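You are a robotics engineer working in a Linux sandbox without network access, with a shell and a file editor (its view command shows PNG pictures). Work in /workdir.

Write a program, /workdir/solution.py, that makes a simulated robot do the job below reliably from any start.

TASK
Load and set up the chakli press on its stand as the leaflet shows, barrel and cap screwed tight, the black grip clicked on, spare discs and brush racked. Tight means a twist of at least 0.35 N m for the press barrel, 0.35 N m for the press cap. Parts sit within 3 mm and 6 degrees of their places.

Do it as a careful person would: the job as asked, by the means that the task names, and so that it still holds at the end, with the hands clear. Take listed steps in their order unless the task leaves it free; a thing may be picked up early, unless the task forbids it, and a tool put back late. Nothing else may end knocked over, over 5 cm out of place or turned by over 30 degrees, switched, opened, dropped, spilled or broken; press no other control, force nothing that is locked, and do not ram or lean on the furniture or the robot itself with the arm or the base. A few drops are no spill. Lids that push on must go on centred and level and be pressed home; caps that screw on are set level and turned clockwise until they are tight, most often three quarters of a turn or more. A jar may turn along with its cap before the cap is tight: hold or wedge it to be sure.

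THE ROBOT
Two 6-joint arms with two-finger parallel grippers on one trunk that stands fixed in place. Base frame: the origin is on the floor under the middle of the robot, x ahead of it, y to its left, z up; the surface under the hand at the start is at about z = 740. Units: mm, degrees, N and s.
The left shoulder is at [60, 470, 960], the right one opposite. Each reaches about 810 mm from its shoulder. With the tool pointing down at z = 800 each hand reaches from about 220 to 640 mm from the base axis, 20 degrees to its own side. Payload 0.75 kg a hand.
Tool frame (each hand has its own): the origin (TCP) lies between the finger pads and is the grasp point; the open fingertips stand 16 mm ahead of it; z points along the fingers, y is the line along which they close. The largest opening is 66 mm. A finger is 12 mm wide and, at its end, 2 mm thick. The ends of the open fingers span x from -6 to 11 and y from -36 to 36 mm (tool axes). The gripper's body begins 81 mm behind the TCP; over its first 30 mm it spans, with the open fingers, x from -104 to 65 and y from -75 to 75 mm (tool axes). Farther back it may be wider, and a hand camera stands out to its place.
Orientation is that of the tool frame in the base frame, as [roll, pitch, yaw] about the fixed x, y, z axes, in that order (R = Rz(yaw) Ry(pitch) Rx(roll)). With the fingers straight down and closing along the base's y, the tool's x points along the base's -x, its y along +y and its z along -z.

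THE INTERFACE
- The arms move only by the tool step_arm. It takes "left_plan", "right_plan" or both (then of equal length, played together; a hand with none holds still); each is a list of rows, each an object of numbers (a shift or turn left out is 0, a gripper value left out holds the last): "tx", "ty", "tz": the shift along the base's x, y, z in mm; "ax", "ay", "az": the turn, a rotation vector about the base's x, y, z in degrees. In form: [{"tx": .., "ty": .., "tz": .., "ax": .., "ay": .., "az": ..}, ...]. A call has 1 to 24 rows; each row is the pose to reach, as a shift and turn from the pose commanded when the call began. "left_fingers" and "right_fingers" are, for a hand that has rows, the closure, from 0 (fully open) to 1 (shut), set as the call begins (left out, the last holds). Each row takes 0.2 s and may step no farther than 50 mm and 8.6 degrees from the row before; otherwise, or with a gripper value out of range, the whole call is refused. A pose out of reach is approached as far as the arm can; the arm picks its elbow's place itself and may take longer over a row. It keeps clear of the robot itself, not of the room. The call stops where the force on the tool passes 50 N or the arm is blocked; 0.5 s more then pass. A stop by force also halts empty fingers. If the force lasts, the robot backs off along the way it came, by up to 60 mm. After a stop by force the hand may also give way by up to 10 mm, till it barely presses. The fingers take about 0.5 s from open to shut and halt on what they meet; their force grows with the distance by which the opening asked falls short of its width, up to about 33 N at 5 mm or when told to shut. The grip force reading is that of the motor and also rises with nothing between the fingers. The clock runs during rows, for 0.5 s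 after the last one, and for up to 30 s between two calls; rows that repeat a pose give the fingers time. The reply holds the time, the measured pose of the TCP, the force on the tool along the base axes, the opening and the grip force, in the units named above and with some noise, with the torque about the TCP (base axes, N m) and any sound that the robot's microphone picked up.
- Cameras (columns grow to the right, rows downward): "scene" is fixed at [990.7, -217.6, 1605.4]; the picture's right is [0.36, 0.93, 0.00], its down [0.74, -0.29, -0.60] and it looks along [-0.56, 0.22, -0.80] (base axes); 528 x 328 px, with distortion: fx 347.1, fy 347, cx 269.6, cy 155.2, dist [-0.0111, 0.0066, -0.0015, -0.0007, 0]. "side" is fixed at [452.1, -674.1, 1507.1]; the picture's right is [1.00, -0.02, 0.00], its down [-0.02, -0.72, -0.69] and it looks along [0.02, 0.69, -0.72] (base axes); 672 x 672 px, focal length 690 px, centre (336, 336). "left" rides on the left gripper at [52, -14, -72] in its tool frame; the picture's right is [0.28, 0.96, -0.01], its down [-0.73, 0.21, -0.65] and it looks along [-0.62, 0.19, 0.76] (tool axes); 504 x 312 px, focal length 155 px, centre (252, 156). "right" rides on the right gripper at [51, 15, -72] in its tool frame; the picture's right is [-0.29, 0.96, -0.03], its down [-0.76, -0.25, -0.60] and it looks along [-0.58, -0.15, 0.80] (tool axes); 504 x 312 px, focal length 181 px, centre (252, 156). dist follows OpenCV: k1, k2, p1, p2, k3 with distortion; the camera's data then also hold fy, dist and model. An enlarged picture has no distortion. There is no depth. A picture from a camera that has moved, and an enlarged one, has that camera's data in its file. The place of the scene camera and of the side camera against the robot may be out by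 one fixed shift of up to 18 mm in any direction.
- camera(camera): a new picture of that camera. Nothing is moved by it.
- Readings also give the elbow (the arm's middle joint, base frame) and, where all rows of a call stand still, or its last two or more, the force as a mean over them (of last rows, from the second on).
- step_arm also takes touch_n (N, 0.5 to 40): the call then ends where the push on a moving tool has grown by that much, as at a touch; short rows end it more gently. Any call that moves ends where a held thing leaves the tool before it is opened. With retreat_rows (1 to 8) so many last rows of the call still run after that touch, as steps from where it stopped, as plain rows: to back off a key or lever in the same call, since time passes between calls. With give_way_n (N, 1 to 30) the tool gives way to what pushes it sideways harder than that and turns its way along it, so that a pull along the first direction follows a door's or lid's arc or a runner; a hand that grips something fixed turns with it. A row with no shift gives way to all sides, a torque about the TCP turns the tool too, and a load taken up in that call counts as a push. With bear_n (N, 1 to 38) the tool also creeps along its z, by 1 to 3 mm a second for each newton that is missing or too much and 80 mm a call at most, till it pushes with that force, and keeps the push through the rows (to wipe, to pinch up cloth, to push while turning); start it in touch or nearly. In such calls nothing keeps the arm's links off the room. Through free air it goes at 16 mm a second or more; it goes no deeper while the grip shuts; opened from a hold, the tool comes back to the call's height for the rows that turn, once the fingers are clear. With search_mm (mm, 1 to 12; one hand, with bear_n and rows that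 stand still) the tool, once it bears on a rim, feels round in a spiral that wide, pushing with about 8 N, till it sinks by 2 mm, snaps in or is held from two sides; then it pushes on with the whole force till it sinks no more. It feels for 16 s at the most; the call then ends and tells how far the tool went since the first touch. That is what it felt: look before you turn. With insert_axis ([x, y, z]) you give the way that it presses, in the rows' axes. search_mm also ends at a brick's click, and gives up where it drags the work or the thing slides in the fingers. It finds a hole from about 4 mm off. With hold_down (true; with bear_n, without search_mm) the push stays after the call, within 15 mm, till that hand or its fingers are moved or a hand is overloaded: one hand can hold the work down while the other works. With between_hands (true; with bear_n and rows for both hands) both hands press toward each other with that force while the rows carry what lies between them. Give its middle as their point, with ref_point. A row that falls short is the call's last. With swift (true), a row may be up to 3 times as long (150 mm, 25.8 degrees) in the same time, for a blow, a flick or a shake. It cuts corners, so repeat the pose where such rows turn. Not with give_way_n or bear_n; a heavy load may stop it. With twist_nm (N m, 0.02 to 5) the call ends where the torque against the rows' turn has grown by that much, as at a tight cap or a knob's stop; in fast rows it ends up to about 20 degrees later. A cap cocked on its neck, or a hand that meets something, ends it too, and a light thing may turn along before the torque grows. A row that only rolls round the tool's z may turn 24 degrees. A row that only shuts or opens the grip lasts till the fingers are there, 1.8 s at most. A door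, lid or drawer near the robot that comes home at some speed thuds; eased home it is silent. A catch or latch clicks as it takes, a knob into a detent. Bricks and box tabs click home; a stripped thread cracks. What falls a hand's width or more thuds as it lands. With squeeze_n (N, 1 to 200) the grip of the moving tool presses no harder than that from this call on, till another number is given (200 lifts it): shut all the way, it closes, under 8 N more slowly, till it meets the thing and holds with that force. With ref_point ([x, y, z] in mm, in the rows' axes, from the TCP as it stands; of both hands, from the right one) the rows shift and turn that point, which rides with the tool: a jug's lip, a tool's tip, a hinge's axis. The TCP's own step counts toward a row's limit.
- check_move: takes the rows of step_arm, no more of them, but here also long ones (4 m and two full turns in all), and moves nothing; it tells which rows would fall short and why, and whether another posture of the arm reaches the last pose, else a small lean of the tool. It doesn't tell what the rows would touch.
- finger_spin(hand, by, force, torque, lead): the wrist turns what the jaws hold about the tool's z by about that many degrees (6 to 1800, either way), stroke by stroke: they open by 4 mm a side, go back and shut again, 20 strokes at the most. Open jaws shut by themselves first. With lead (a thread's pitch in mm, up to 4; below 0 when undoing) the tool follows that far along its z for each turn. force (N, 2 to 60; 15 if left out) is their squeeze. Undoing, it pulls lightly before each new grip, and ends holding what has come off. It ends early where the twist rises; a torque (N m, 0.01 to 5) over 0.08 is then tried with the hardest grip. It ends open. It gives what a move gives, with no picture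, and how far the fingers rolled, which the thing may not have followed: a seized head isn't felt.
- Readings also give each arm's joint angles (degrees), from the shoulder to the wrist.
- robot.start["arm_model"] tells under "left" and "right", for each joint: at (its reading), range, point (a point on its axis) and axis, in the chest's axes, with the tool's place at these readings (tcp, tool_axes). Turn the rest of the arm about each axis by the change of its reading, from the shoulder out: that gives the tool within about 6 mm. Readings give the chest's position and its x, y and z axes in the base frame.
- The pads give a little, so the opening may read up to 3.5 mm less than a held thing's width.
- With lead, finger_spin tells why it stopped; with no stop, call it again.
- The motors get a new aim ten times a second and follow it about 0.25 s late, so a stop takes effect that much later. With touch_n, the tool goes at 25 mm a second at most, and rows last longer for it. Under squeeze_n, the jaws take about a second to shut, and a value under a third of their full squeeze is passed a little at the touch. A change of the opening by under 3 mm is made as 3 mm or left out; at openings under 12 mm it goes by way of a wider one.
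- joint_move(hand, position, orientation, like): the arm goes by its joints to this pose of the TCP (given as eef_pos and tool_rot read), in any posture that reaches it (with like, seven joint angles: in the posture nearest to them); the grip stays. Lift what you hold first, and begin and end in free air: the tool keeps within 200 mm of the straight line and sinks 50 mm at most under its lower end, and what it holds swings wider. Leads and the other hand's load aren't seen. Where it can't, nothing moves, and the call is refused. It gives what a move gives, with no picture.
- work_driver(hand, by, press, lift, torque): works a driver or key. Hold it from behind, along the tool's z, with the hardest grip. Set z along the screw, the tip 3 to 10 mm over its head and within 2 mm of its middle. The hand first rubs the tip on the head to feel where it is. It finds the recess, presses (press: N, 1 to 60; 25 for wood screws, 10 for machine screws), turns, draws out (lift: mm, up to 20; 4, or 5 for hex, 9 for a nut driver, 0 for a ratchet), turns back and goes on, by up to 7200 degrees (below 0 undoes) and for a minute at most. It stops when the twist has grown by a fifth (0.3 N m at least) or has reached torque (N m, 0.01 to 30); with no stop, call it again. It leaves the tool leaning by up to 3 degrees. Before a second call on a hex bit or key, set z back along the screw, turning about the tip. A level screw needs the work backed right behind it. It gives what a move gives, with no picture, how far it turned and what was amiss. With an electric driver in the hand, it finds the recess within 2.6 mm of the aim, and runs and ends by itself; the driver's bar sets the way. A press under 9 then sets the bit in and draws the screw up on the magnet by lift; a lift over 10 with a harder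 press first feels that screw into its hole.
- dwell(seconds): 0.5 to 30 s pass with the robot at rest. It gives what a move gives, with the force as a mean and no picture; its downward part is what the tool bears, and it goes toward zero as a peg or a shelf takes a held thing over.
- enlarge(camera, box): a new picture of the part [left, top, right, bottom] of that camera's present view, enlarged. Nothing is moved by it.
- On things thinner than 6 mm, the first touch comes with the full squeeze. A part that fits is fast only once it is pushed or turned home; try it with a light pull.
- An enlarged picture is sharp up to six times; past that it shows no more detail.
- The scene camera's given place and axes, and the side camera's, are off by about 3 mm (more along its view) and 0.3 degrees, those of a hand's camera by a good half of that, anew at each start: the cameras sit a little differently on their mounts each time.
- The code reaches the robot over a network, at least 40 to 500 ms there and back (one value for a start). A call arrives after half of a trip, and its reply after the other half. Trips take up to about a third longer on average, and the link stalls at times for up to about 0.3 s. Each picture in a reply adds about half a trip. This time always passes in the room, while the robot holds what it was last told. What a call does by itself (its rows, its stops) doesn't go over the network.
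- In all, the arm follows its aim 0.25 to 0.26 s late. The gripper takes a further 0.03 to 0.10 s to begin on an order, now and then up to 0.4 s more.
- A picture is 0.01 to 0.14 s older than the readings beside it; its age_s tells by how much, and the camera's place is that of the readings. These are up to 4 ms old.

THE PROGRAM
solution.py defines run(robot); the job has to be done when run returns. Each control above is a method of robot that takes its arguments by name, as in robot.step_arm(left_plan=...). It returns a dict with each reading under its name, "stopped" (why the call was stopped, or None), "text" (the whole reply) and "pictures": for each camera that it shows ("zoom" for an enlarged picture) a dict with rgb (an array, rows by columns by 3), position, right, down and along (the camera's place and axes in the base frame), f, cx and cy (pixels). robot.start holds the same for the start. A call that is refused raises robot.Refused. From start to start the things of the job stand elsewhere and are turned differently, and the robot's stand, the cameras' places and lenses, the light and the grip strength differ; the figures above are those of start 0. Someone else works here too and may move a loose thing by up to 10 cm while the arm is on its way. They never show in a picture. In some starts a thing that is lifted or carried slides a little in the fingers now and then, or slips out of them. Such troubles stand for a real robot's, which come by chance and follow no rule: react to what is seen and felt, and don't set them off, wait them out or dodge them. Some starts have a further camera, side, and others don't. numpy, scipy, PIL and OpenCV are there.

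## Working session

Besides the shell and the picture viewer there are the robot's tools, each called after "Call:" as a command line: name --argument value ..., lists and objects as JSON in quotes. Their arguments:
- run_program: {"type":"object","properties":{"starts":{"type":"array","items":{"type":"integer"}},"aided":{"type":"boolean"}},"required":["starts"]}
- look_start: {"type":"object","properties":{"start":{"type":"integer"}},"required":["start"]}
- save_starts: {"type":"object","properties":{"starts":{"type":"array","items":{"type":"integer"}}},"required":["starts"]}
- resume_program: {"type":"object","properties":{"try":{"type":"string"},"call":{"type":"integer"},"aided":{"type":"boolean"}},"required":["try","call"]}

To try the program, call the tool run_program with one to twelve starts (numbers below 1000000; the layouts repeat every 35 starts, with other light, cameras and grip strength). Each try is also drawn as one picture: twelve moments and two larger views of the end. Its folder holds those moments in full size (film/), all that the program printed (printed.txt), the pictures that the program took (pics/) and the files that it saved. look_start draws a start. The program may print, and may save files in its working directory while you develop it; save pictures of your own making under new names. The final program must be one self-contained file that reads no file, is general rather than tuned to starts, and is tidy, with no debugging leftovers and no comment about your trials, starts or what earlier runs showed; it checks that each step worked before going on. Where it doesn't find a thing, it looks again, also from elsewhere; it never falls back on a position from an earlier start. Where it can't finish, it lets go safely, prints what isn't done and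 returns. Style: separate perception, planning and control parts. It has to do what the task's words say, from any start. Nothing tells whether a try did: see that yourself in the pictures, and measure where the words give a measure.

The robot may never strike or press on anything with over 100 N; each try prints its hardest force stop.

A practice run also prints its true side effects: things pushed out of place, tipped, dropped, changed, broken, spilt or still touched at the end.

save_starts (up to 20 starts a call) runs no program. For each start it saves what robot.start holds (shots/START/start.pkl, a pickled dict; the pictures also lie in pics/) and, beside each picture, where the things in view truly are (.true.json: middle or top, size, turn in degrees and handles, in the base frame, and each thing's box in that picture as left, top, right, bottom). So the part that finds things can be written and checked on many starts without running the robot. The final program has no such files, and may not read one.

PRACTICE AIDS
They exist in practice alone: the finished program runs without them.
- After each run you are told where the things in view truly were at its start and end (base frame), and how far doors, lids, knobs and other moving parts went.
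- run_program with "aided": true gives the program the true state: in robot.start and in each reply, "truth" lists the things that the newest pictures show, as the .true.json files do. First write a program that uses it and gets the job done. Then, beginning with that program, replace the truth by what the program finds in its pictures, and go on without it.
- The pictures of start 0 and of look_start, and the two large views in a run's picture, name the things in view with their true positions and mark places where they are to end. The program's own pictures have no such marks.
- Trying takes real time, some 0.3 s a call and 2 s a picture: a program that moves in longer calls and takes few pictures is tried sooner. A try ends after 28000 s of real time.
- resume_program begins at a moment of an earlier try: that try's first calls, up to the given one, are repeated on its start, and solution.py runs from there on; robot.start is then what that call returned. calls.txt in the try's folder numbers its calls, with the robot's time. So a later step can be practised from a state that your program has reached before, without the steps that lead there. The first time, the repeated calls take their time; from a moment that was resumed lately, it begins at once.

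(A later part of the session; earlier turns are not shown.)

View /workdir/v/a.jpg

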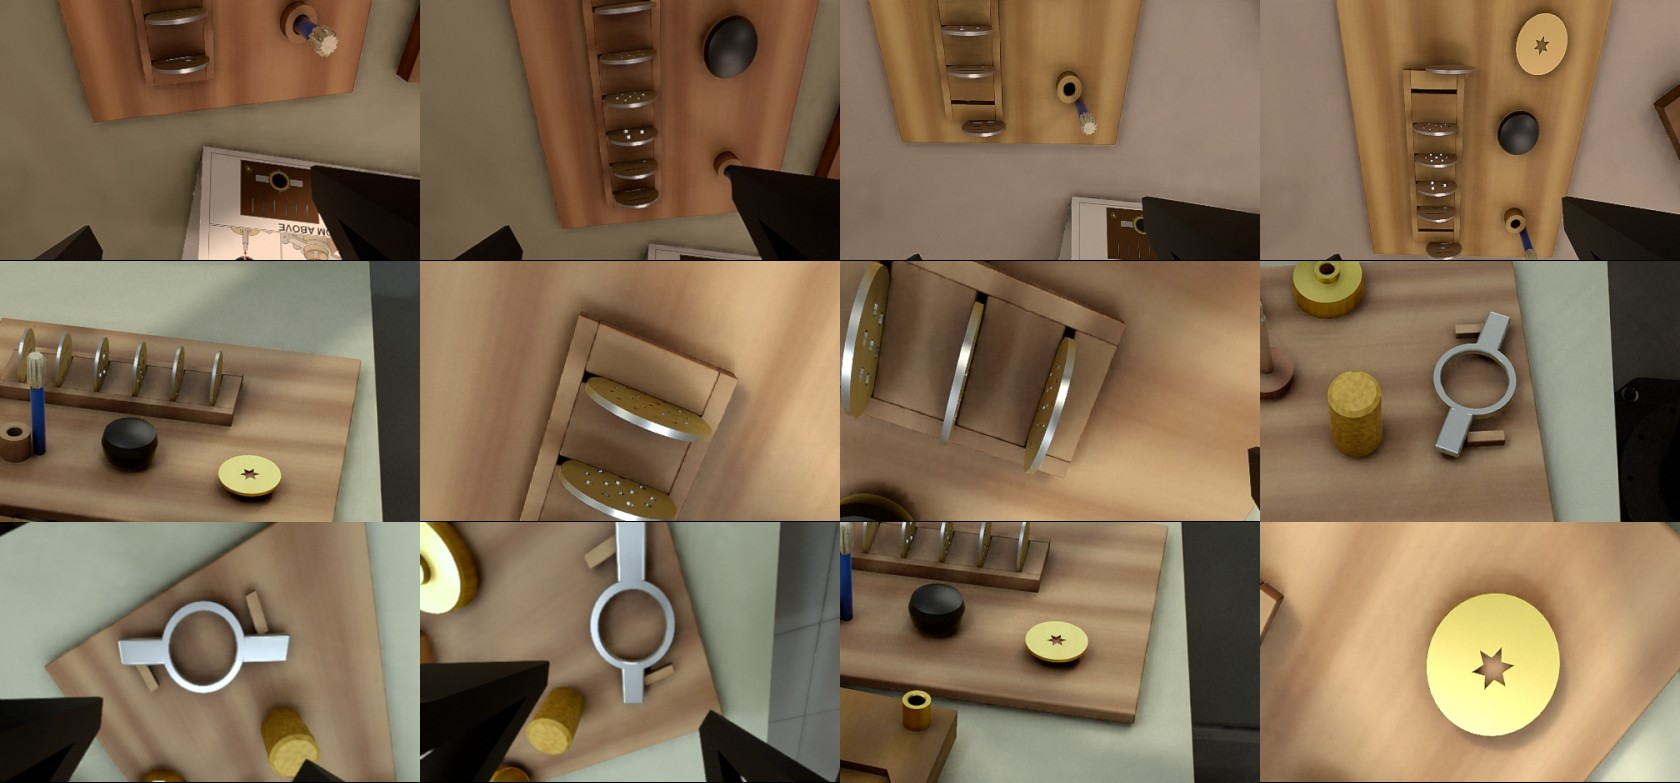

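```bash
cd /workdir && ls && ls src exp && wc -l src/*
```

```text
build.py
dev.py
devhead.py
devtail.py
exp
mont.py
pics
runs
shots
solution.py
src
start0
tru.py
v
exp:
base.py
e1.py
e2.py
e3.py
e4.py
e5.py
f1.py
f2.py
f3.py
f4.py
f5.py
f6.py
f7.py
g1.py
g2.py
geo.py
standfits.pkl
standfits2.pkl

src:
a_head.py
b_models.py
c_edges.py
d_kinematics.py
e_calibration.py
g_control.py
  247 src/a_head.py
  100 src/b_models.py
  267 src/c_edges.py
  101 src/d_kinematics.py
  118 src/e_calibration.py
  161 src/g_control.py
  994 total
```

```bash
cd /workdir && cat src/a_head.py src/b_models.py
```

```text
"""Load and set up a chakli press on its stand with a two-armed robot.

Parts of this file: geometry, part models, perception, planning, control, and the job itself.
Units are mm, degrees, N and s. A pose is a 4 x 4 matrix.
"""
import copy
import functools
import itertools
from dataclasses import dataclass, field

import cv2
import numpy as np
from scipy.optimize import least_squares
from scipy.spatial import ConvexHull


# ============================================================================ geometry

X, Y, Z = np.eye(3)


def unit(v):
    v = np.asarray(v, float)
    return v / (np.linalg.norm(v, axis=-1, keepdims=True) + 1e-12)


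def length(v):
    return float(np.linalg.norm(v))


def wrap(angle, period=360.0):
    return (angle + period / 2) % period - period / 2


def heading(v):
    return float(np.degrees(np.arctan2(v[1], v[0])))


def angle_between(a, b):
    return float(np.degrees(np.arccos(np.clip(unit(a) @ unit(b), -1, 1))))


def shift(v):
    pose = np.eye(4)
    pose[:3, 3] = v
    return pose


def turn(rotvec, about=None):
    """The pose that turns by a rotation vector, about the origin or a given point."""
    pose = np.eye(4)
    pose[:3, :3] = cv2.Rodrigues(np.radians(np.asarray(rotvec, float)))[0]
    if about is not None:
        pose[:3, 3] = about - pose[:3, :3] @ about
    return pose


def rotvec_of(pose):
    m = pose[:3, :3]
    sine = np.array([m[2, 1] - m[1, 2], m[0, 2] - m[2, 0], m[1, 0] - m[0, 1]]) / 2
    cosine = (np.trace(m) - 1) / 2
    if cosine < -0.99:
        return np.degrees(cv2.Rodrigues(np.ascontiguousarray(m))[0].ravel())
    return unit(sine) * np.degrees(np.arctan2(length(sine), cosine))


def swing(a, b):
    """The rotation vector of the shortest turn from direction a to direction b."""
    return unit(np.cross(a, b)) * angle_between(a, b)


def motion(six):
    """The pose for three shifts and a rotation vector."""
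    pose = turn(six[3:6])
    pose[:3, 3] = six[:3]
    return pose


def nudged(pose, six):
    """A pose shifted, and turned about its own origin, along the outer axes."""
    return shift(six[:3]) @ turn(six[3:6], pose[:3, 3]) @ pose


def difference(to, start):
    """The six numbers by which `nudged` takes one pose to another."""
    return np.r_[to[:3, 3] - start[:3, 3], rotvec_of(to[:3, :3] @ start[:3, :3].T)]


def inverse(pose):
    return np.linalg.inv(pose)


def carry(pose, points):
    return np.asarray(points, float) @ pose[:3, :3].T + pose[:3, 3]


def carry_all(poses, points):
    """The points under each of many poses."""
    return points @ poses[..., :3, :3].swapaxes(-1, -2) + poses[..., None, :3, 3]


def frame(origin, y_axis, z_axis):
    """The pose with the given z axis, and its y axis as near as can be to the given one."""
    z = unit(z_axis)
    x = unit(np.cross(y_axis, z))
    pose = shift(origin)
    pose[:3, :3] = np.c_[x, np.cross(z, x), z]
    return pose


def polygon(radius, z, corners=24, phase=0.0, centre=(0, 0)):
    a = np.radians(phase) + np.arange(corners) * 2 * np.pi / corners
    return np.c_[centre[0] + radius * np.cos(a), centre[1] + radius * np.sin(a), np.full(corners, float(z))]


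def rectangle(x0, x1, y0, y1, z):
    return np.array([[x0, y0, z], [x1, y0, z], [x1, y1, z], [x0, y1, z]], float)


class Hull:
    """A convex solid, as the planes that bound it."""

    def __init__(self, *points):
        self.corners = np.vstack(points)
        planes = ConvexHull(self.corners).equations
        planes = planes[np.unique(planes.round(3) + 0.0, axis=0, return_index=True)[1]].astype(np.float32)
        self.normals, self.offsets = planes[:, :3], planes[:, 3:]

    def scaled(self, scale):
        return Hull(self.corners * scale)

    def distance(self, points):
        """How far points are outside, at the least; below zero inside."""
        return (self.normals @ points.T.astype(np.float32) + self.offsets).max(axis=0)

    def crossing(self, points, rays, grow):
        """How far along each ray it enters and leaves the solid."""
        height = self.normals @ points.T + (self.offsets - np.float32(grow))
        slope = self.normals @ rays.T + np.float32(1e-9)
        at = -height / slope
        return np.where(slope < 0, at, 0).max(axis=0), np.where(slope > 0, at, 1e9).min(axis=0)


class Shape:
    """A part's model: its sharp edges, its round walls and the solids that hide what is behind them."""

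    def __init__(self, spacing=2.5):
        self.spacing = spacing
        self.creases = np.zeros((0, 9))     # point, tangent, direction of the darker side (or zero)
        self.walls = np.zeros((0, 6))       # axis x, axis y, z, radius, slope, 1 if dark
        self.solids = []                    # (hull, hole or None)

    def line(self, a, b, dark=(0, 0, 0)):
        a, b = np.asarray(a, float), np.asarray(b, float)
        n = max(1, round(length(b - a) / self.spacing))
        points = a + (np.arange(n)[:, None] + 0.5) / n * (b - a)
        self.creases = np.r_[self.creases, np.c_[points, np.tile(np.r_[unit(b - a), dark], (n, 1))]]
        return self

    def loop(self, corners, dark=False):
        for a, b in zip(corners, np.roll(corners, -1, axis=0)):
            self.line(a, b, np.cross(Z, unit(b - a)) * dark)
        return self

    def circle(self, radius, z, centre=(0, 0), dark=False):
        out = polygon(1, 0, max(14, round(2 * np.pi * radius / self.spacing)))
        self.creases = np.r_[self.creases, np.c_[out * radius + [*centre, z], np.cross(Z, out), -out * dark]]
        return self

    def prism(self, base, height, hole=None):
        top = base + Z * height
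        self.loop(base).loop(top)
        for a, b in zip(base, top):
            self.line(a, b)
        self.solids.append((Hull(base, top), hole))
        return self

    def lathe(self, profile, bore=0.0, centre=(0, 0), dark=False):
        """A convex turned piece from (radius, z) pairs, with a bore right through it."""
        for radius, z in profile:
            self.circle(radius, z, centre)
        for (r0, z0), (r1, z1) in zip(profile, profile[1:]):
            n = round((z1 - z0) / self.spacing * 1.3)
            for t in (np.arange(n) + 0.5) / max(n, 1):
                wall = [*centre, z0 + t * (z1 - z0), r0 + t * (r1 - r0), (r1 - r0) / (z1 - z0), dark]
                self.walls = np.r_[self.walls, [wall]]
        hole = drilling(bore, profile[0][1] - 1, profile[-1][1] + 1, centre) if bore else None
        self.solids.append((Hull(*[polygon(r, z, centre=centre) for r, z in profile]), hole))
        return self

    def scaled(self, scale):
        shape = Shape(self.spacing)
        shape.creases = self.creases * np.repeat([scale, 1], [3, 6])
        shape.walls = self.walls * np.repeat([scale, 1], [4, 2])
        shape.solids = [(hull.scaled(scale), hole and hole.scaled(scale)) for hull, hole in self.solids]
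        return shape

    def thinned(self, count):
        """The same shape with about this many edge samples."""
        shape = copy.copy(self)
        stride = max(1.0, (len(self.creases) + 2 * len(self.walls)) / count)
        shape.creases, shape.walls = (rows[np.arange(0, len(rows) - 0.01, stride).astype(int)]
                                      for rows in (self.creases, self.walls))
        return shape

    @property
    def corners(self):
        return np.vstack([hull.corners for hull, _ in self.solids])

    def hides(self, points, eye, grow=-0.12):
        """Which points lie behind this shape, seen from the eye."""
        rays = unit(eye - points).astype(np.float32)
        far = np.linalg.norm(eye - points, axis=1)
        points = points.astype(np.float32)
        hidden = np.zeros(len(points), bool)
        for hull, hole in self.solids:
            enter, leave = hull.crossing(points, rays, grow)
            hit = np.flatnonzero((leave > enter) & (enter < far))
            if hole is not None and len(hit):
                hole_enter, hole_leave = hole.crossing(points[hit], rays[hit], -grow)
                hit = hit[(hole_enter > enter[hit] + 1e-3) | (hole_leave < leave[hit] - 1e-3)]
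            hidden[hit] = True
        return hidden

    def outline(self, eye):
        """The edges that show from the eye: rows of point, tangent and darker side."""
        rows = [self.creases]
        if len(self.walls):
            x, y, z, radius, slope, dark = self.walls.T
            away = np.hypot(eye[0] - x, eye[1] - y) + 1e-9
            cosine = (radius + slope * (eye[2] - z)) / away
            for side in (1, -1):
                a = np.arctan2(eye[1] - y, eye[0] - x) + side * np.arccos(np.clip(cosine, -1, 1))
                c, s = np.cos(a), np.sin(a)
                wall = np.stack([x + radius * c, y + radius * s, z, slope * c, slope * s, 1 + 0 * a,
                                 -c * dark, -s * dark, 0 * a], axis=1)
                rows.append(wall[np.abs(cosine) < 0.98])
        rows = np.vstack(rows)
        return rows[~self.hides(rows[:, :3], eye)]

    def distance(self, points):
        """How far points are from the shape, its holes filled."""
        return np.min([hull.distance(points) for hull, _ in self.solids], axis=0)


def drilling(radius, z0, z1, centre=(0, 0)):
    return Hull(polygon(radius * 1.009, z0, centre=centre), polygon(radius * 1.009, z1 + 4, centre=centre))


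# ============================================================================ models of the things

# Sizes are those of a press of scale 1; the scale of the press at hand is measured.
STAND_HALF = np.array([100.0, 75.0])
STAND_HEIGHT = 26.0                     # the stand's own frame has its origin in the middle of its top
POCKET = np.array([0.0, -30.0, -7.0])   # middle of the six-sided pocket's floor
POCKET_APOTHEM = 29.6
SOCKET = np.array([80.0, -52.0, 0.0])
SOCKET_HEIGHT = 19.7
SLOTS = [np.array([28.0 * (i - 2.5), 46.0, 0.0]) for i in range(6)]
BOARD_HEIGHT = 12.0
TIP = 16.0                              # how far the fingertips stand ahead of the TCP
WIDEST = 66.0


def hexagon(apothem, z, centre=(0, 0)):
    return polygon(apothem / np.cos(np.pi / 6), z, 6, 30, centre)


def stand_shape():
    (x, y), middle = STAND_HALF, POCKET[:2]
    floor, rim, above = (hexagon(POCKET_APOTHEM, z, middle) for z in (POCKET[2], 0, 5))
    shape = Shape(4).prism(rectangle(-x, x, -y, y, -23.3), 23.3, Hull(floor, above)).loop(rim, dark=True).loop(floor)
    for x, y, _ in SLOTS:
        shape.loop(rectangle(x - 1.75, x + 1.75, y - 22, y + 22, 0), dark=True)
    return shape.lathe([(9.5, 0), (9.5, SOCKET_HEIGHT)], 5.5, SOCKET[:2]).circle(6.8, SOCKET_HEIGHT, SOCKET[:2])


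def disc_shape():
    return Shape(2).lathe([(22.5, 0), (22.5, 2.4)])


def star_shape():
    return disc_shape().loop(np.stack([polygon(7.9, 2.4, 6), polygon(3.3, 2.4, 6, 30)], axis=1).reshape(-1, 3))


def ring_shape():
    shape = Shape().prism(hexagon(29, 0), 17.8, drilling(24.1, -1, 18))
    shape.solids.append((Hull(polygon(28, 0), polygon(28, 5.6)), drilling(18.8, -1, 18)))
    return shape.circle(24.1, 17.8).circle(24.1, 5.6).circle(18.8, 5.6).circle(18.8, 0)


def barrel_shape():
    shape = Shape().circle(21.8, 0).circle(21.8, 88)
    for radius, z0, z1 in ((23.75, 0, 66), (28, 66, 70), (23.75, 70, 88)):
        shape.lathe([(radius, z0), (radius, z1)], 21.8)
    return shape


def dough_shape():
    return Shape().lathe([(15, 0), (18, 3), (18, 55.2), (15, 58.2)])


def plunger_shape():
    shape = Shape().lathe([(19.5, 0), (19.5, 9.3)]).lathe([(4.8, 9.3), (4.8, 74)])
    return shape.lathe([(3.3, 74), (3.3, 84.4), (2, 88)])


def wing_shape():
    shape = Shape().lathe([(30, 0.7), (30, 5.3)], 24.8).circle(24.8, 0.7).circle(24.8, 5.3)
    for side in (1, -1):
        low, high = (rectangle(side * 28.8, side * 61.3, -8.3, 8.3, z) for z in (0.7, 5.3))
        for corners in (low, high):
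            for a, b in zip(corners, corners[1:]):
                shape.line(a, b)
        shape.solids.append((Hull(low, high), None))
    return shape


def cap_shape():
    shape = Shape().lathe([(28, 0), (28, 15.5), (27, 19.8), (9.95, 20.8)], 6.2)
    return shape.lathe([(9.95, 20.8), (9.95, 28)], 6.2).circle(6.2, 28).circle(5.6, 16.7)


def grip_shape():
    return Shape().lathe([(12, 0), (18.2, 4.9), (21, 16.8), (19.15, 24.1)])


def brush_shape():
    return Shape().lathe([(4.9, 0), (4.9, 60.3)]).lathe([(5.7, 60.3), (7, 62.7), (7, 80), (4.8, 85)])


@functools.lru_cache(maxsize=32)
def fingers_shape(gap):
    """Both fingers in the tool's frame: the edges that stand out against the room, and what they hide."""
    shape = Shape(1.5)
    for side in (1, -1):
        def at(*points):
            return (np.array(points, float) + [0, gap / 2, 0]) * [1, side, 1]
        front, outer, back, heel, knee, inside = at((9.05, -0.27, TIP), (9.05, 0.95, TIP), (-0.55, -0.27, TIP),
                                                    (-23.7, 5.9, -50), (19.4, 23, -35), (2, 10, -30))
        for a, b in ((outer, (outer + 2 * knee) / 3), (front, back), (back, heel)):
            shape.line(a, b, unit(inside - a))
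        bulge = [(17.4 + 11.3 * c, y, -49.3 + 11.3 * s) for c, s, _ in polygon(1, 0, 12) for y in (5, 25)]
        carriage = [(x, y, z) for x in (-24, 23) for y in (5, 28) for z in (-53, -95)]
        wedge = [front, outer, back, heel, knee, *at((19.4, 4, -35), (-23.7, 24, -50))]
        shape.solids += [(Hull(wedge), None), (Hull(at(*bulge, (-10, 5, -58))), None), (Hull(at(*carriage)), None)]
    return shape
```

```bash
cd /workdir && cat src/c_edges.py src/d_kinematics.py
```

```text
# ============================================================================ perception: edges

class View:
    """A picture with its pinhole camera and its edge map."""

    def __init__(self, picture):
        self.rgb = np.ascontiguousarray(picture["rgb"], np.uint8)
        self.f = float(picture["f"])
        self.centre = np.array([picture["cx"], picture["cy"]], float) - 0.5
        self.size = np.array(self.rgb.shape[1::-1])
        self.pose = frame(picture["position"], picture["down"], picture["along"])
        self.blockers = []      # (shape, pose in the camera's frame, margin) of what stands in the way
        self.maps = {}

    def project(self, points):
        """Pixels of points given in the camera's frame."""
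        return self.centre + self.f * points[..., :2] / np.maximum(points[..., 2:], 1.0)

    def contains(self, pixels, margin=2):
        return ((pixels > margin) & (pixels < self.size - 1 - margin)).all(axis=-1)

    def edges(self):
        return edge_map(self.rgb)

    def blocked(self):
        """The pixels that the hand and what it holds cover."""
        mask = np.zeros(self.rgb.shape[:2], np.uint8)
        for shape, pose, _ in self.blockers:
            for hull, _ in shape.solids:
                pixels = self.project(carry(pose, hull.corners)).clip(-3e4, 3e4).astype(np.int32)
                cv2.fillConvexPoly(mask, cv2.convexHull(pixels), 1)
        return cv2.dilate(mask, np.ones((13, 13), np.uint8)) > 0

    def clear(self, points, blockers=()):
        """Which points (camera frame) nothing hides."""
        seen = np.ones(len(points), bool)
        for shape, pose, margin in [*self.blockers, *blockers]:
            if seen.any():
                back = inverse(pose)
                seen[seen] = ~shape.hides(carry(back, points[seen]), back[:3, 3], margin)
        return seen


def edge_map(rgb, blur=0.8):
    """Per pixel: the colour gradient squared as a complex number, and the brightness gradient."""
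    colour = cv2.GaussianBlur(cv2.cvtColor(rgb.astype(np.float32), cv2.COLOR_RGB2YCrCb), (0, 0), blur)
    gain = 18 / (cv2.GaussianBlur(colour[..., 0], (0, 0), 3) + 45)
    weights = np.float32([1, 1.6, 1.6])
    gx = cv2.Sobel(colour, -1, 1, 0) * weights * gain[..., None]
    gy = cv2.Sobel(colour, -1, 0, 1) * weights * gain[..., None]
    total = np.ones((1, 3), np.float32)
    return cv2.merge([cv2.transform(gx * gx - gy * gy, total), cv2.transform(2 * gx * gy, total),
                      gx[..., 0], gy[..., 0]])


def edge_belief(power):
    """From 0 for grain to 1 for a plain edge."""
    power = np.maximum(power, 0)
    return power / (power + 9.0)


class Contour:
    """A shape's visible edges in one view, for a pose in the camera's frame."""

    def __init__(self, view, shape, pose, blockers=()):
        self.view = view
        rows = shape.outline(inverse(pose)[:3, 3])
        self.total = len(rows)
        points = carry(pose, rows[:, :3])
        pixels = view.project(points)
        along = view.project(points + 0.1 * rows[:, 3:6] @ pose[:3, :3].T) - pixels
        keep = view.contains(pixels) & (points[:, 2] > 15)
        keep &= np.linalg.norm(along, axis=1) * points[:, 2] > 0.025 * view.f
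        keep[keep] = view.clear(points[keep], blockers)
        self.points, self.pixels, self.along = rows[keep, :3], pixels[keep], unit(along[keep])
        self.normals = self.along[:, ::-1] * [1, -1]
        darker = view.project(points[keep] + 0.1 * rows[keep, 6:] @ pose[:3, :3].T) - self.pixels
        self.dark = np.sign((darker * self.normals).sum(axis=1)) * rows[keep, 6:].any(axis=1)
        self.px_per_mm = view.f / np.median(points[keep, 2]) if keep.any() else 1.0

    def __len__(self):
        return len(self.points)

    def power(self, spots):
        """The edge power across each sample at its own row of pixel spots."""
        e = cv2.remap(self.view.edges, spots.astype(np.float32), None, cv2.INTER_LINEAR)
        nx, ny = self.normals.T[..., None].astype(np.float32)
        power = e[..., 0] * (nx * nx - ny * ny) + e[..., 1] * (2 * nx * ny)
        power = np.maximum(2 * power - np.hypot(e[..., 0], e[..., 1]), 0)
        return power * ((e[..., 2] * nx + e[..., 3] * ny) * self.dark[:, None] <= 0)

    def profile(self, reach):
        steps = np.arange(-reach, reach + 1)
        spots = self.pixels[:, None] + steps[:, None] * self.normals[:, None]
        return np.mean([np.sqrt(self.power(spots + side * self.along[:, None])) for side in (-1.5, 0, 1.5)], axis=0)

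    def candidates(self, reach, count=4):
        """The strongest edges across each sample: their offsets in pixels and their beliefs."""
        strength = self.profile(reach + 1)
        before, at, after = strength[:, :-2], strength[:, 1:-1], strength[:, 2:]
        halo = cv2.dilate(strength, np.ones((1, 7), np.uint8))[:, 1:-1] * 0.3
        peaks = np.where((at > before) & (at >= after) & (at > halo), at, 0)
        best = np.argsort(-peaks, axis=1)[:, :count]
        fine = np.clip(0.5 * (after - before) / np.maximum(2 * at - before - after, 1e-6), -0.5, 0.5)
        return best - reach + np.take_along_axis(fine, best, 1), edge_belief(np.take_along_axis(peaks, best, 1) ** 2)

    def support(self, tolerance=0.3):
        """For each sample, how well the picture bears it out, from 0 to 1."""
        if not len(self):
            return np.zeros(0)
        sigma = max(0.9, tolerance * self.px_per_mm)
        offsets, beliefs = self.candidates(int(2 * sigma + 1), 2)
        return (beliefs * np.exp(-0.5 * (offsets / sigma) ** 2)).max(axis=1)


@dataclass
class Sight:
    """A shape in a view; `place` gives its pose in the camera's frame for the unknowns of a fit."""
    view: View
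    shape: Shape
    place: object
    blockers: list = field(default_factory=list)

    def contour(self, unknowns):
        return Contour(self.view, self.shape, self.place(unknowns), self.blockers)


@dataclass
class Fit:
    unknowns: np.ndarray
    covariance: np.ndarray
    scores: np.ndarray      # per sight
    counts: np.ndarray

    @property
    def score(self):
        return float(self.scores @ self.counts / (self.counts.sum() + 4))


def fit_edges(sights, sigmas, reaches, start=None):
    """Find the unknowns (zero-mean, with these spreads) that lay the shapes' edges on the pictures' edges.

    `reaches` tells, round by round, how many mm to either side of an edge are searched.
    """
    sigmas = np.asarray(sigmas, float)
    x = np.zeros(len(sigmas)) if start is None else np.array(start, float)
    free = np.flatnonzero(sigmas > 0)
    prior = np.diag(sigmas[free] ** -2.0)
    information = prior
    for reach in reaches:
        rows = [row for row in (edge_equations(s, x, free, sigmas, reach) for s in sights) if row]
        if not rows:
            break
        slopes, offsets, beliefs, wide, narrow = (np.concatenate(column) for column in zip(*rows))
        step = np.zeros(len(free))
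        for blend in (0, 0.15, 0.3, 0.45, 0.6, 0.75, 0.9, 1, 1):
            sigma = wide ** (1 - blend) * narrow ** blend
            miss = offsets - (slopes @ step)[:, None]
            weights = beliefs * np.exp(-0.5 * (miss / sigma[:, None]) ** 2)
            weights /= (weights.sum(axis=1, keepdims=True) + 0.25) * (2 * sigma[:, None]) ** 2
            information = prior + slopes.T @ (slopes * weights.sum(axis=1)[:, None])
            step = np.linalg.solve(information, slopes.T @ (weights * offsets).sum(axis=1) - prior @ x[free])
        x[free] += step
    covariance = np.zeros((len(x), len(x)))
    covariance[np.ix_(free, free)] = np.linalg.inv(information)
    supports = [sight.contour(x).support() for sight in sights]
    return Fit(x, covariance, np.array([s.mean() if len(s) else 0.0 for s in supports]),
               np.array([len(s) for s in supports]))


def edge_equations(sight, x, free, sigmas, reach):
    """How each edge sample moves with the unknowns, and where the picture offers edges for it."""
    contour = sight.contour(x)
    if len(contour) < 6:
        return None
    slopes = np.zeros((len(contour), len(free)))
    for column, i in enumerate(free):
        probe = x.copy()
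        probe[i] += 0.01 * sigmas[i]
        moved = sight.view.project(carry(sight.place(probe), contour.points)) - contour.pixels
        slopes[:, column] = (moved * contour.normals).sum(axis=1) / (0.01 * sigmas[i])
    pixels = int(np.clip(reach * contour.px_per_mm, 3, 60))
    offsets, beliefs = contour.candidates(pixels)
    narrow = max(0.6, 0.15 * contour.px_per_mm, pixels / 12)
    return slopes, offsets, beliefs, np.full(len(contour), max(pixels / 2, narrow)), np.full(len(contour), narrow)


ORIENTATIONS = 12


def orientation_bin(normals):
    return np.round(np.arctan2(normals[..., 1], normals[..., 0]) * ORIENTATIONS / np.pi).astype(int) % ORIENTATIONS


def orientation_maps(view, cell):
    """For each edge direction, the belief in such an edge near each cell of pixels; -1 where nothing is seen."""
    if cell not in view.maps:
        real, imaginary = (cv2.GaussianBlur(view.edges[..., i], (0, 0), 0.8) for i in (0, 1))
        size = np.hypot(real, imaginary) + 1e-6
        belief = edge_belief(size) * np.minimum(1, 2 * size / cv2.dilate(size, np.ones((5, 5), np.uint8)))
        real, imaginary = real / size, imaginary / size
        thin = np.s_[cell // 2::cell, cell // 2::cell]
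        maps = []
        for a in np.arange(ORIENTATIONS, dtype=np.float32) * np.float32(2 * np.pi / ORIENTATIONS):
            match = belief * np.maximum(3 * (real * np.cos(a) + imaginary * np.sin(a)) - 2, 0)
            maps.append(cv2.GaussianBlur(cv2.dilate(match, np.ones((cell + 1,) * 2, np.uint8))[thin], (0, 0), 0.6))
        maps = np.where(view.blocked()[thin], np.float32(-1), maps)
        view.maps[cell] = np.pad(maps, ((0, 0), (1, 1), (1, 1)), constant_values=-1)
    return view.maps[cell]


def slide(view, shape, pose, shifts, step):
    """Slide a shape by each shift: which share of its edges the picture bears out, and which share it shows."""
    middle = shifts.mean(axis=0)
    seen_as = inverse(view.pose) @ shift(middle) @ pose
    rows = shape.outline(inverse(seen_as)[:3, 3])
    points = carry(seen_as, rows[:, :3])
    along = view.project(points + 0.1 * rows[:, 3:6] @ seen_as[:3, :3].T) - view.project(points)
    cell = int(np.clip(round(step * view.f / max(seen_as[2, 3], 30)), 2, 16))
    maps = orientation_maps(view, cell)
    moves = ((shifts - middle) @ view.pose[:3, :3]).astype(np.float32)
    x, y, z = points.T.astype(np.float32)[:, :, None] + moves.T[:, None]
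    zoom = np.float32(view.f / cell) / np.maximum(z, 1)
    index = orientation_bin(along[:, ::-1] * [1, -1])[:, None].astype(np.int32)
    for coordinate, centre, size in ((y, view.centre[1], maps.shape[1]), (x, view.centre[0], maps.shape[2])):
        at = coordinate * zoom + np.float32((centre + 0.5) / cell + 1)
        index = index * size + at.clip(0, size - 1).astype(np.int32)
    beliefs = maps.take(index)
    return np.maximum(beliefs, 0).mean(axis=0), (beliefs >= 0).mean(axis=0)


def likely_shifts(view, shape, pose, reach, count):
    """The shifts across the view, up to `reach` mm, at which a shape best matches the picture."""
    steps = np.linspace(-reach, reach, 29)
    shifts = np.stack(np.meshgrid(steps, steps), axis=-1) @ view.pose[:3, :2].T
    borne, shown = slide(view, shape.thinned(200), pose, shifts.reshape(-1, 3), reach / 14)
    return [shifts[row, column] for _, row, column in summits((borne / (shown + 0.1)).reshape(29, 29), 2, count)]


def vote(views, shape, pose, shifts, step, tile=120):
    """For a grid of shifts, `step` mm apart, how well the views together bear a shape out."""
    borne, shown = np.zeros((2, *shifts.shape[:2]))
    middle = carry(pose, shape.corners.mean(axis=0))
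    size = np.ptp(shape.corners, axis=0).max() / 3
    rows, columns = np.indices(shifts.shape[:2]) // int(tile / step)
    tiles = rows * 100 + columns
    for view in views:
        centres = carry(inverse(view.pose), shifts + middle)
        near = view.contains(view.project(centres), -size * view.f / np.maximum(centres[..., 2:], 50))
        near &= centres[..., 2] > 50
        for number in np.unique(tiles[near]):
            chosen = near & (tiles == number)
            more_borne, more_shown = slide(view, shape, pose, shifts[chosen], step)
            borne[chosen] += more_borne
            shown[chosen] += more_shown
    return borne / (shown + 0.4)


def summits(scores, apart, count):
    """The highest local maxima of a map, as (score, row, column)."""
    scores = np.ascontiguousarray(scores, np.float32)
    rows, columns = np.nonzero(scores >= cv2.dilate(scores, np.ones((2 * apart + 1,) * 2, np.uint8)))
    order = np.argsort(-scores[rows, columns])[:count]
    return [(float(scores[rows[i], columns[i]]), rows[i], columns[i]) for i in order]


# ============================================================================ model of an arm

JOINTS = [0, 1, 3, 4, 5, 6]     # of the seven readings, the third is no joint


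def spin(axis, angles):
    """Rotation matrices about y (axis 1) or z (axis 2) for an array of angles."""
    a = np.radians(angles)
    i, j = (axis + 1) % 3, (axis + 2) % 3
    matrices = np.zeros(np.shape(a) + (3, 3))
    matrices[..., axis, axis] = 1
    matrices[..., i, i] = matrices[..., j, j] = np.cos(a)
    matrices[..., j, i] = np.sin(a)
    matrices[..., i, j] = -np.sin(a)
    return matrices


class Chain:
    """An arm's kinematics: waist, shoulder, elbow and a spherical wrist. All methods take arrays of postures."""

    def __init__(self, model, tcp):
        points = np.array(model["point"], float)
        upper = points[3] - points[1]
        mirror = -np.sign(model["axis"][0][2])
        self.signs = np.array([mirror, 1, 1, mirror, 1, mirror])    # from the readings to the angles used here
        outward = spin(2, -mirror * model["at"][0])[:, 0]
        self.shoulder = np.array(tcp) - model["tcp"] + points[1]
        self.upper, self.fore = length(upper), length(points[5] - points[3])
        self.hand = length(model["tcp"] - points[5])
        self.crank = heading([upper[2], upper @ outward]) - model["at"][1]
        self.low, self.high = np.array(model["range"], float)[JOINTS].T

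    def links(self, q):
        """The elbow, the wrist and the tool's pose."""
        q = np.moveaxis(np.asarray(q, float), -1, 0)
        waist = spin(2, -q[0])
        forearm = waist @ spin(1, q[1] + q[2])
        elbow = self.shoulder + self.upper * (waist @ spin(1, q[1] + self.crank))[..., 2]
        wrist = elbow + self.fore * forearm[..., 2]
        pose = np.zeros(q.shape[1:] + (4, 4))
        pose[..., :3, :3] = forearm @ spin(2, -q[3]) @ spin(1, q[4]) @ spin(2, -q[5])
        pose[..., :3, 3] = wrist + self.hand * pose[..., :3, 2]
        pose[..., 3, 3] = 1
        return elbow, wrist, pose

    def pose(self, q):
        return self.links(q)[2]

    def reach(self, bend):
        """How far the wrist is from the shoulder with the elbow bent by this angle."""
        return np.sqrt(self.upper ** 2 + self.fore ** 2 + 2 * self.upper * self.fore * np.cos(np.radians(bend)))

    def within_reach(self, poses, bend=30):
        """The poses, drawn level toward the shoulder as far as the elbow needs to stay bent."""
        poses = np.array(poses, float)
        wrist = poses[..., :3, 3] - self.hand * poses[..., :3, 2] - self.shoulder
        allowed = np.sqrt(np.maximum(self.reach(bend) ** 2 - wrist[..., 2] ** 2, 1e4))
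        excess = np.maximum(np.linalg.norm(wrist[..., :2], axis=-1) - allowed, 0)
        poses[..., :2, 3] -= unit(wrist[..., :2]) * excess[..., None]
        return poses

    def solve(self, poses):
        """Joint angles for poses, elbow up and wrist bent forward; out of reach the elbow comes out straight."""
        x, y, z = np.moveaxis(poses[..., :3, 3] - self.hand * poses[..., :3, 2] - self.shoulder, -1, 0)
        a, b = self.upper, self.fore
        bend = np.arccos(np.clip((x * x + y * y + z * z - a * a - b * b) / (2 * a * b), -1, 1))
        rise = np.arctan2(np.hypot(x, y), z) - np.arctan2(b * np.sin(bend), a + b * np.cos(bend))
        waist, rise, bend = np.degrees([-np.arctan2(y, x), rise, bend])
        m = (spin(2, -waist) @ spin(1, rise + bend)).swapaxes(-1, -2) @ poses[..., :3, :3]
        wrist = np.degrees([-np.arctan2(m[..., 1, 2], m[..., 0, 2]), np.arccos(np.clip(m[..., 2, 2], -1, 1)),
                            -np.arctan2(m[..., 2, 1], -m[..., 2, 0])])
        return np.stack([waist, rise - self.crank, bend + self.crank, *wrist], axis=-1)

    def jacobian(self, q):
        """The TCP's shift (mm) and turn (degrees) for one degree of each joint."""
        here, *moved = self.pose(q + 0.01 * np.eye(7, 6, -1))
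        return np.array([difference(pose, here) for pose in moved]).T / 0.01

    def torques(self, q, force, torque=(0, 0, 0)):
        """The joint torques (N m) that make the tool exert this force and torque."""
        jacobian = self.jacobian(q)
        return np.degrees(jacobian[:3].T) @ force / 1000 + jacobian[3:].T @ torque

    def weight_torques(self, q):
        """Roughly the torque (N m) that the arm's own weight puts on each joint."""
        def energy(posture):
            elbow, wrist, pose = self.links(posture)
            return 9.81e-3 * (1.1 * elbow[..., 2] + 0.7 * wrist[..., 2] + 0.7 * pose[..., 2, :] @ [-10, 0, -100, 1])
        q = np.asarray(q, float)[..., None, :]
        return (energy(q) - energy(q + 0.01 * np.eye(6))) / np.radians(0.01)

    def strain(self, q):
        """How awkward postures are: near a joint's end, a straight elbow or a straight wrist. Endless if too near."""
        room = np.minimum(q - self.low, self.high - q).min(axis=-1)
        bend, wrist = q[..., 2] - self.crank, q[..., 4]
        fold = 112 - 14 * (np.abs(q[..., 5]) > 110) - wrist
        cost = (np.maximum(50 - bend, 0) / 18) ** 2 + (np.maximum(45 - wrist, 0) / 18) ** 2
        cost += (np.maximum(25 - room, 0) / 18) ** 2 + (q[..., 3] / 150) ** 2 + (q[..., 5] / 350) ** 2
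        return np.where((room > 7) & (bend > 22) & (wrist > 19) & (fold > 0), cost, np.inf)
```

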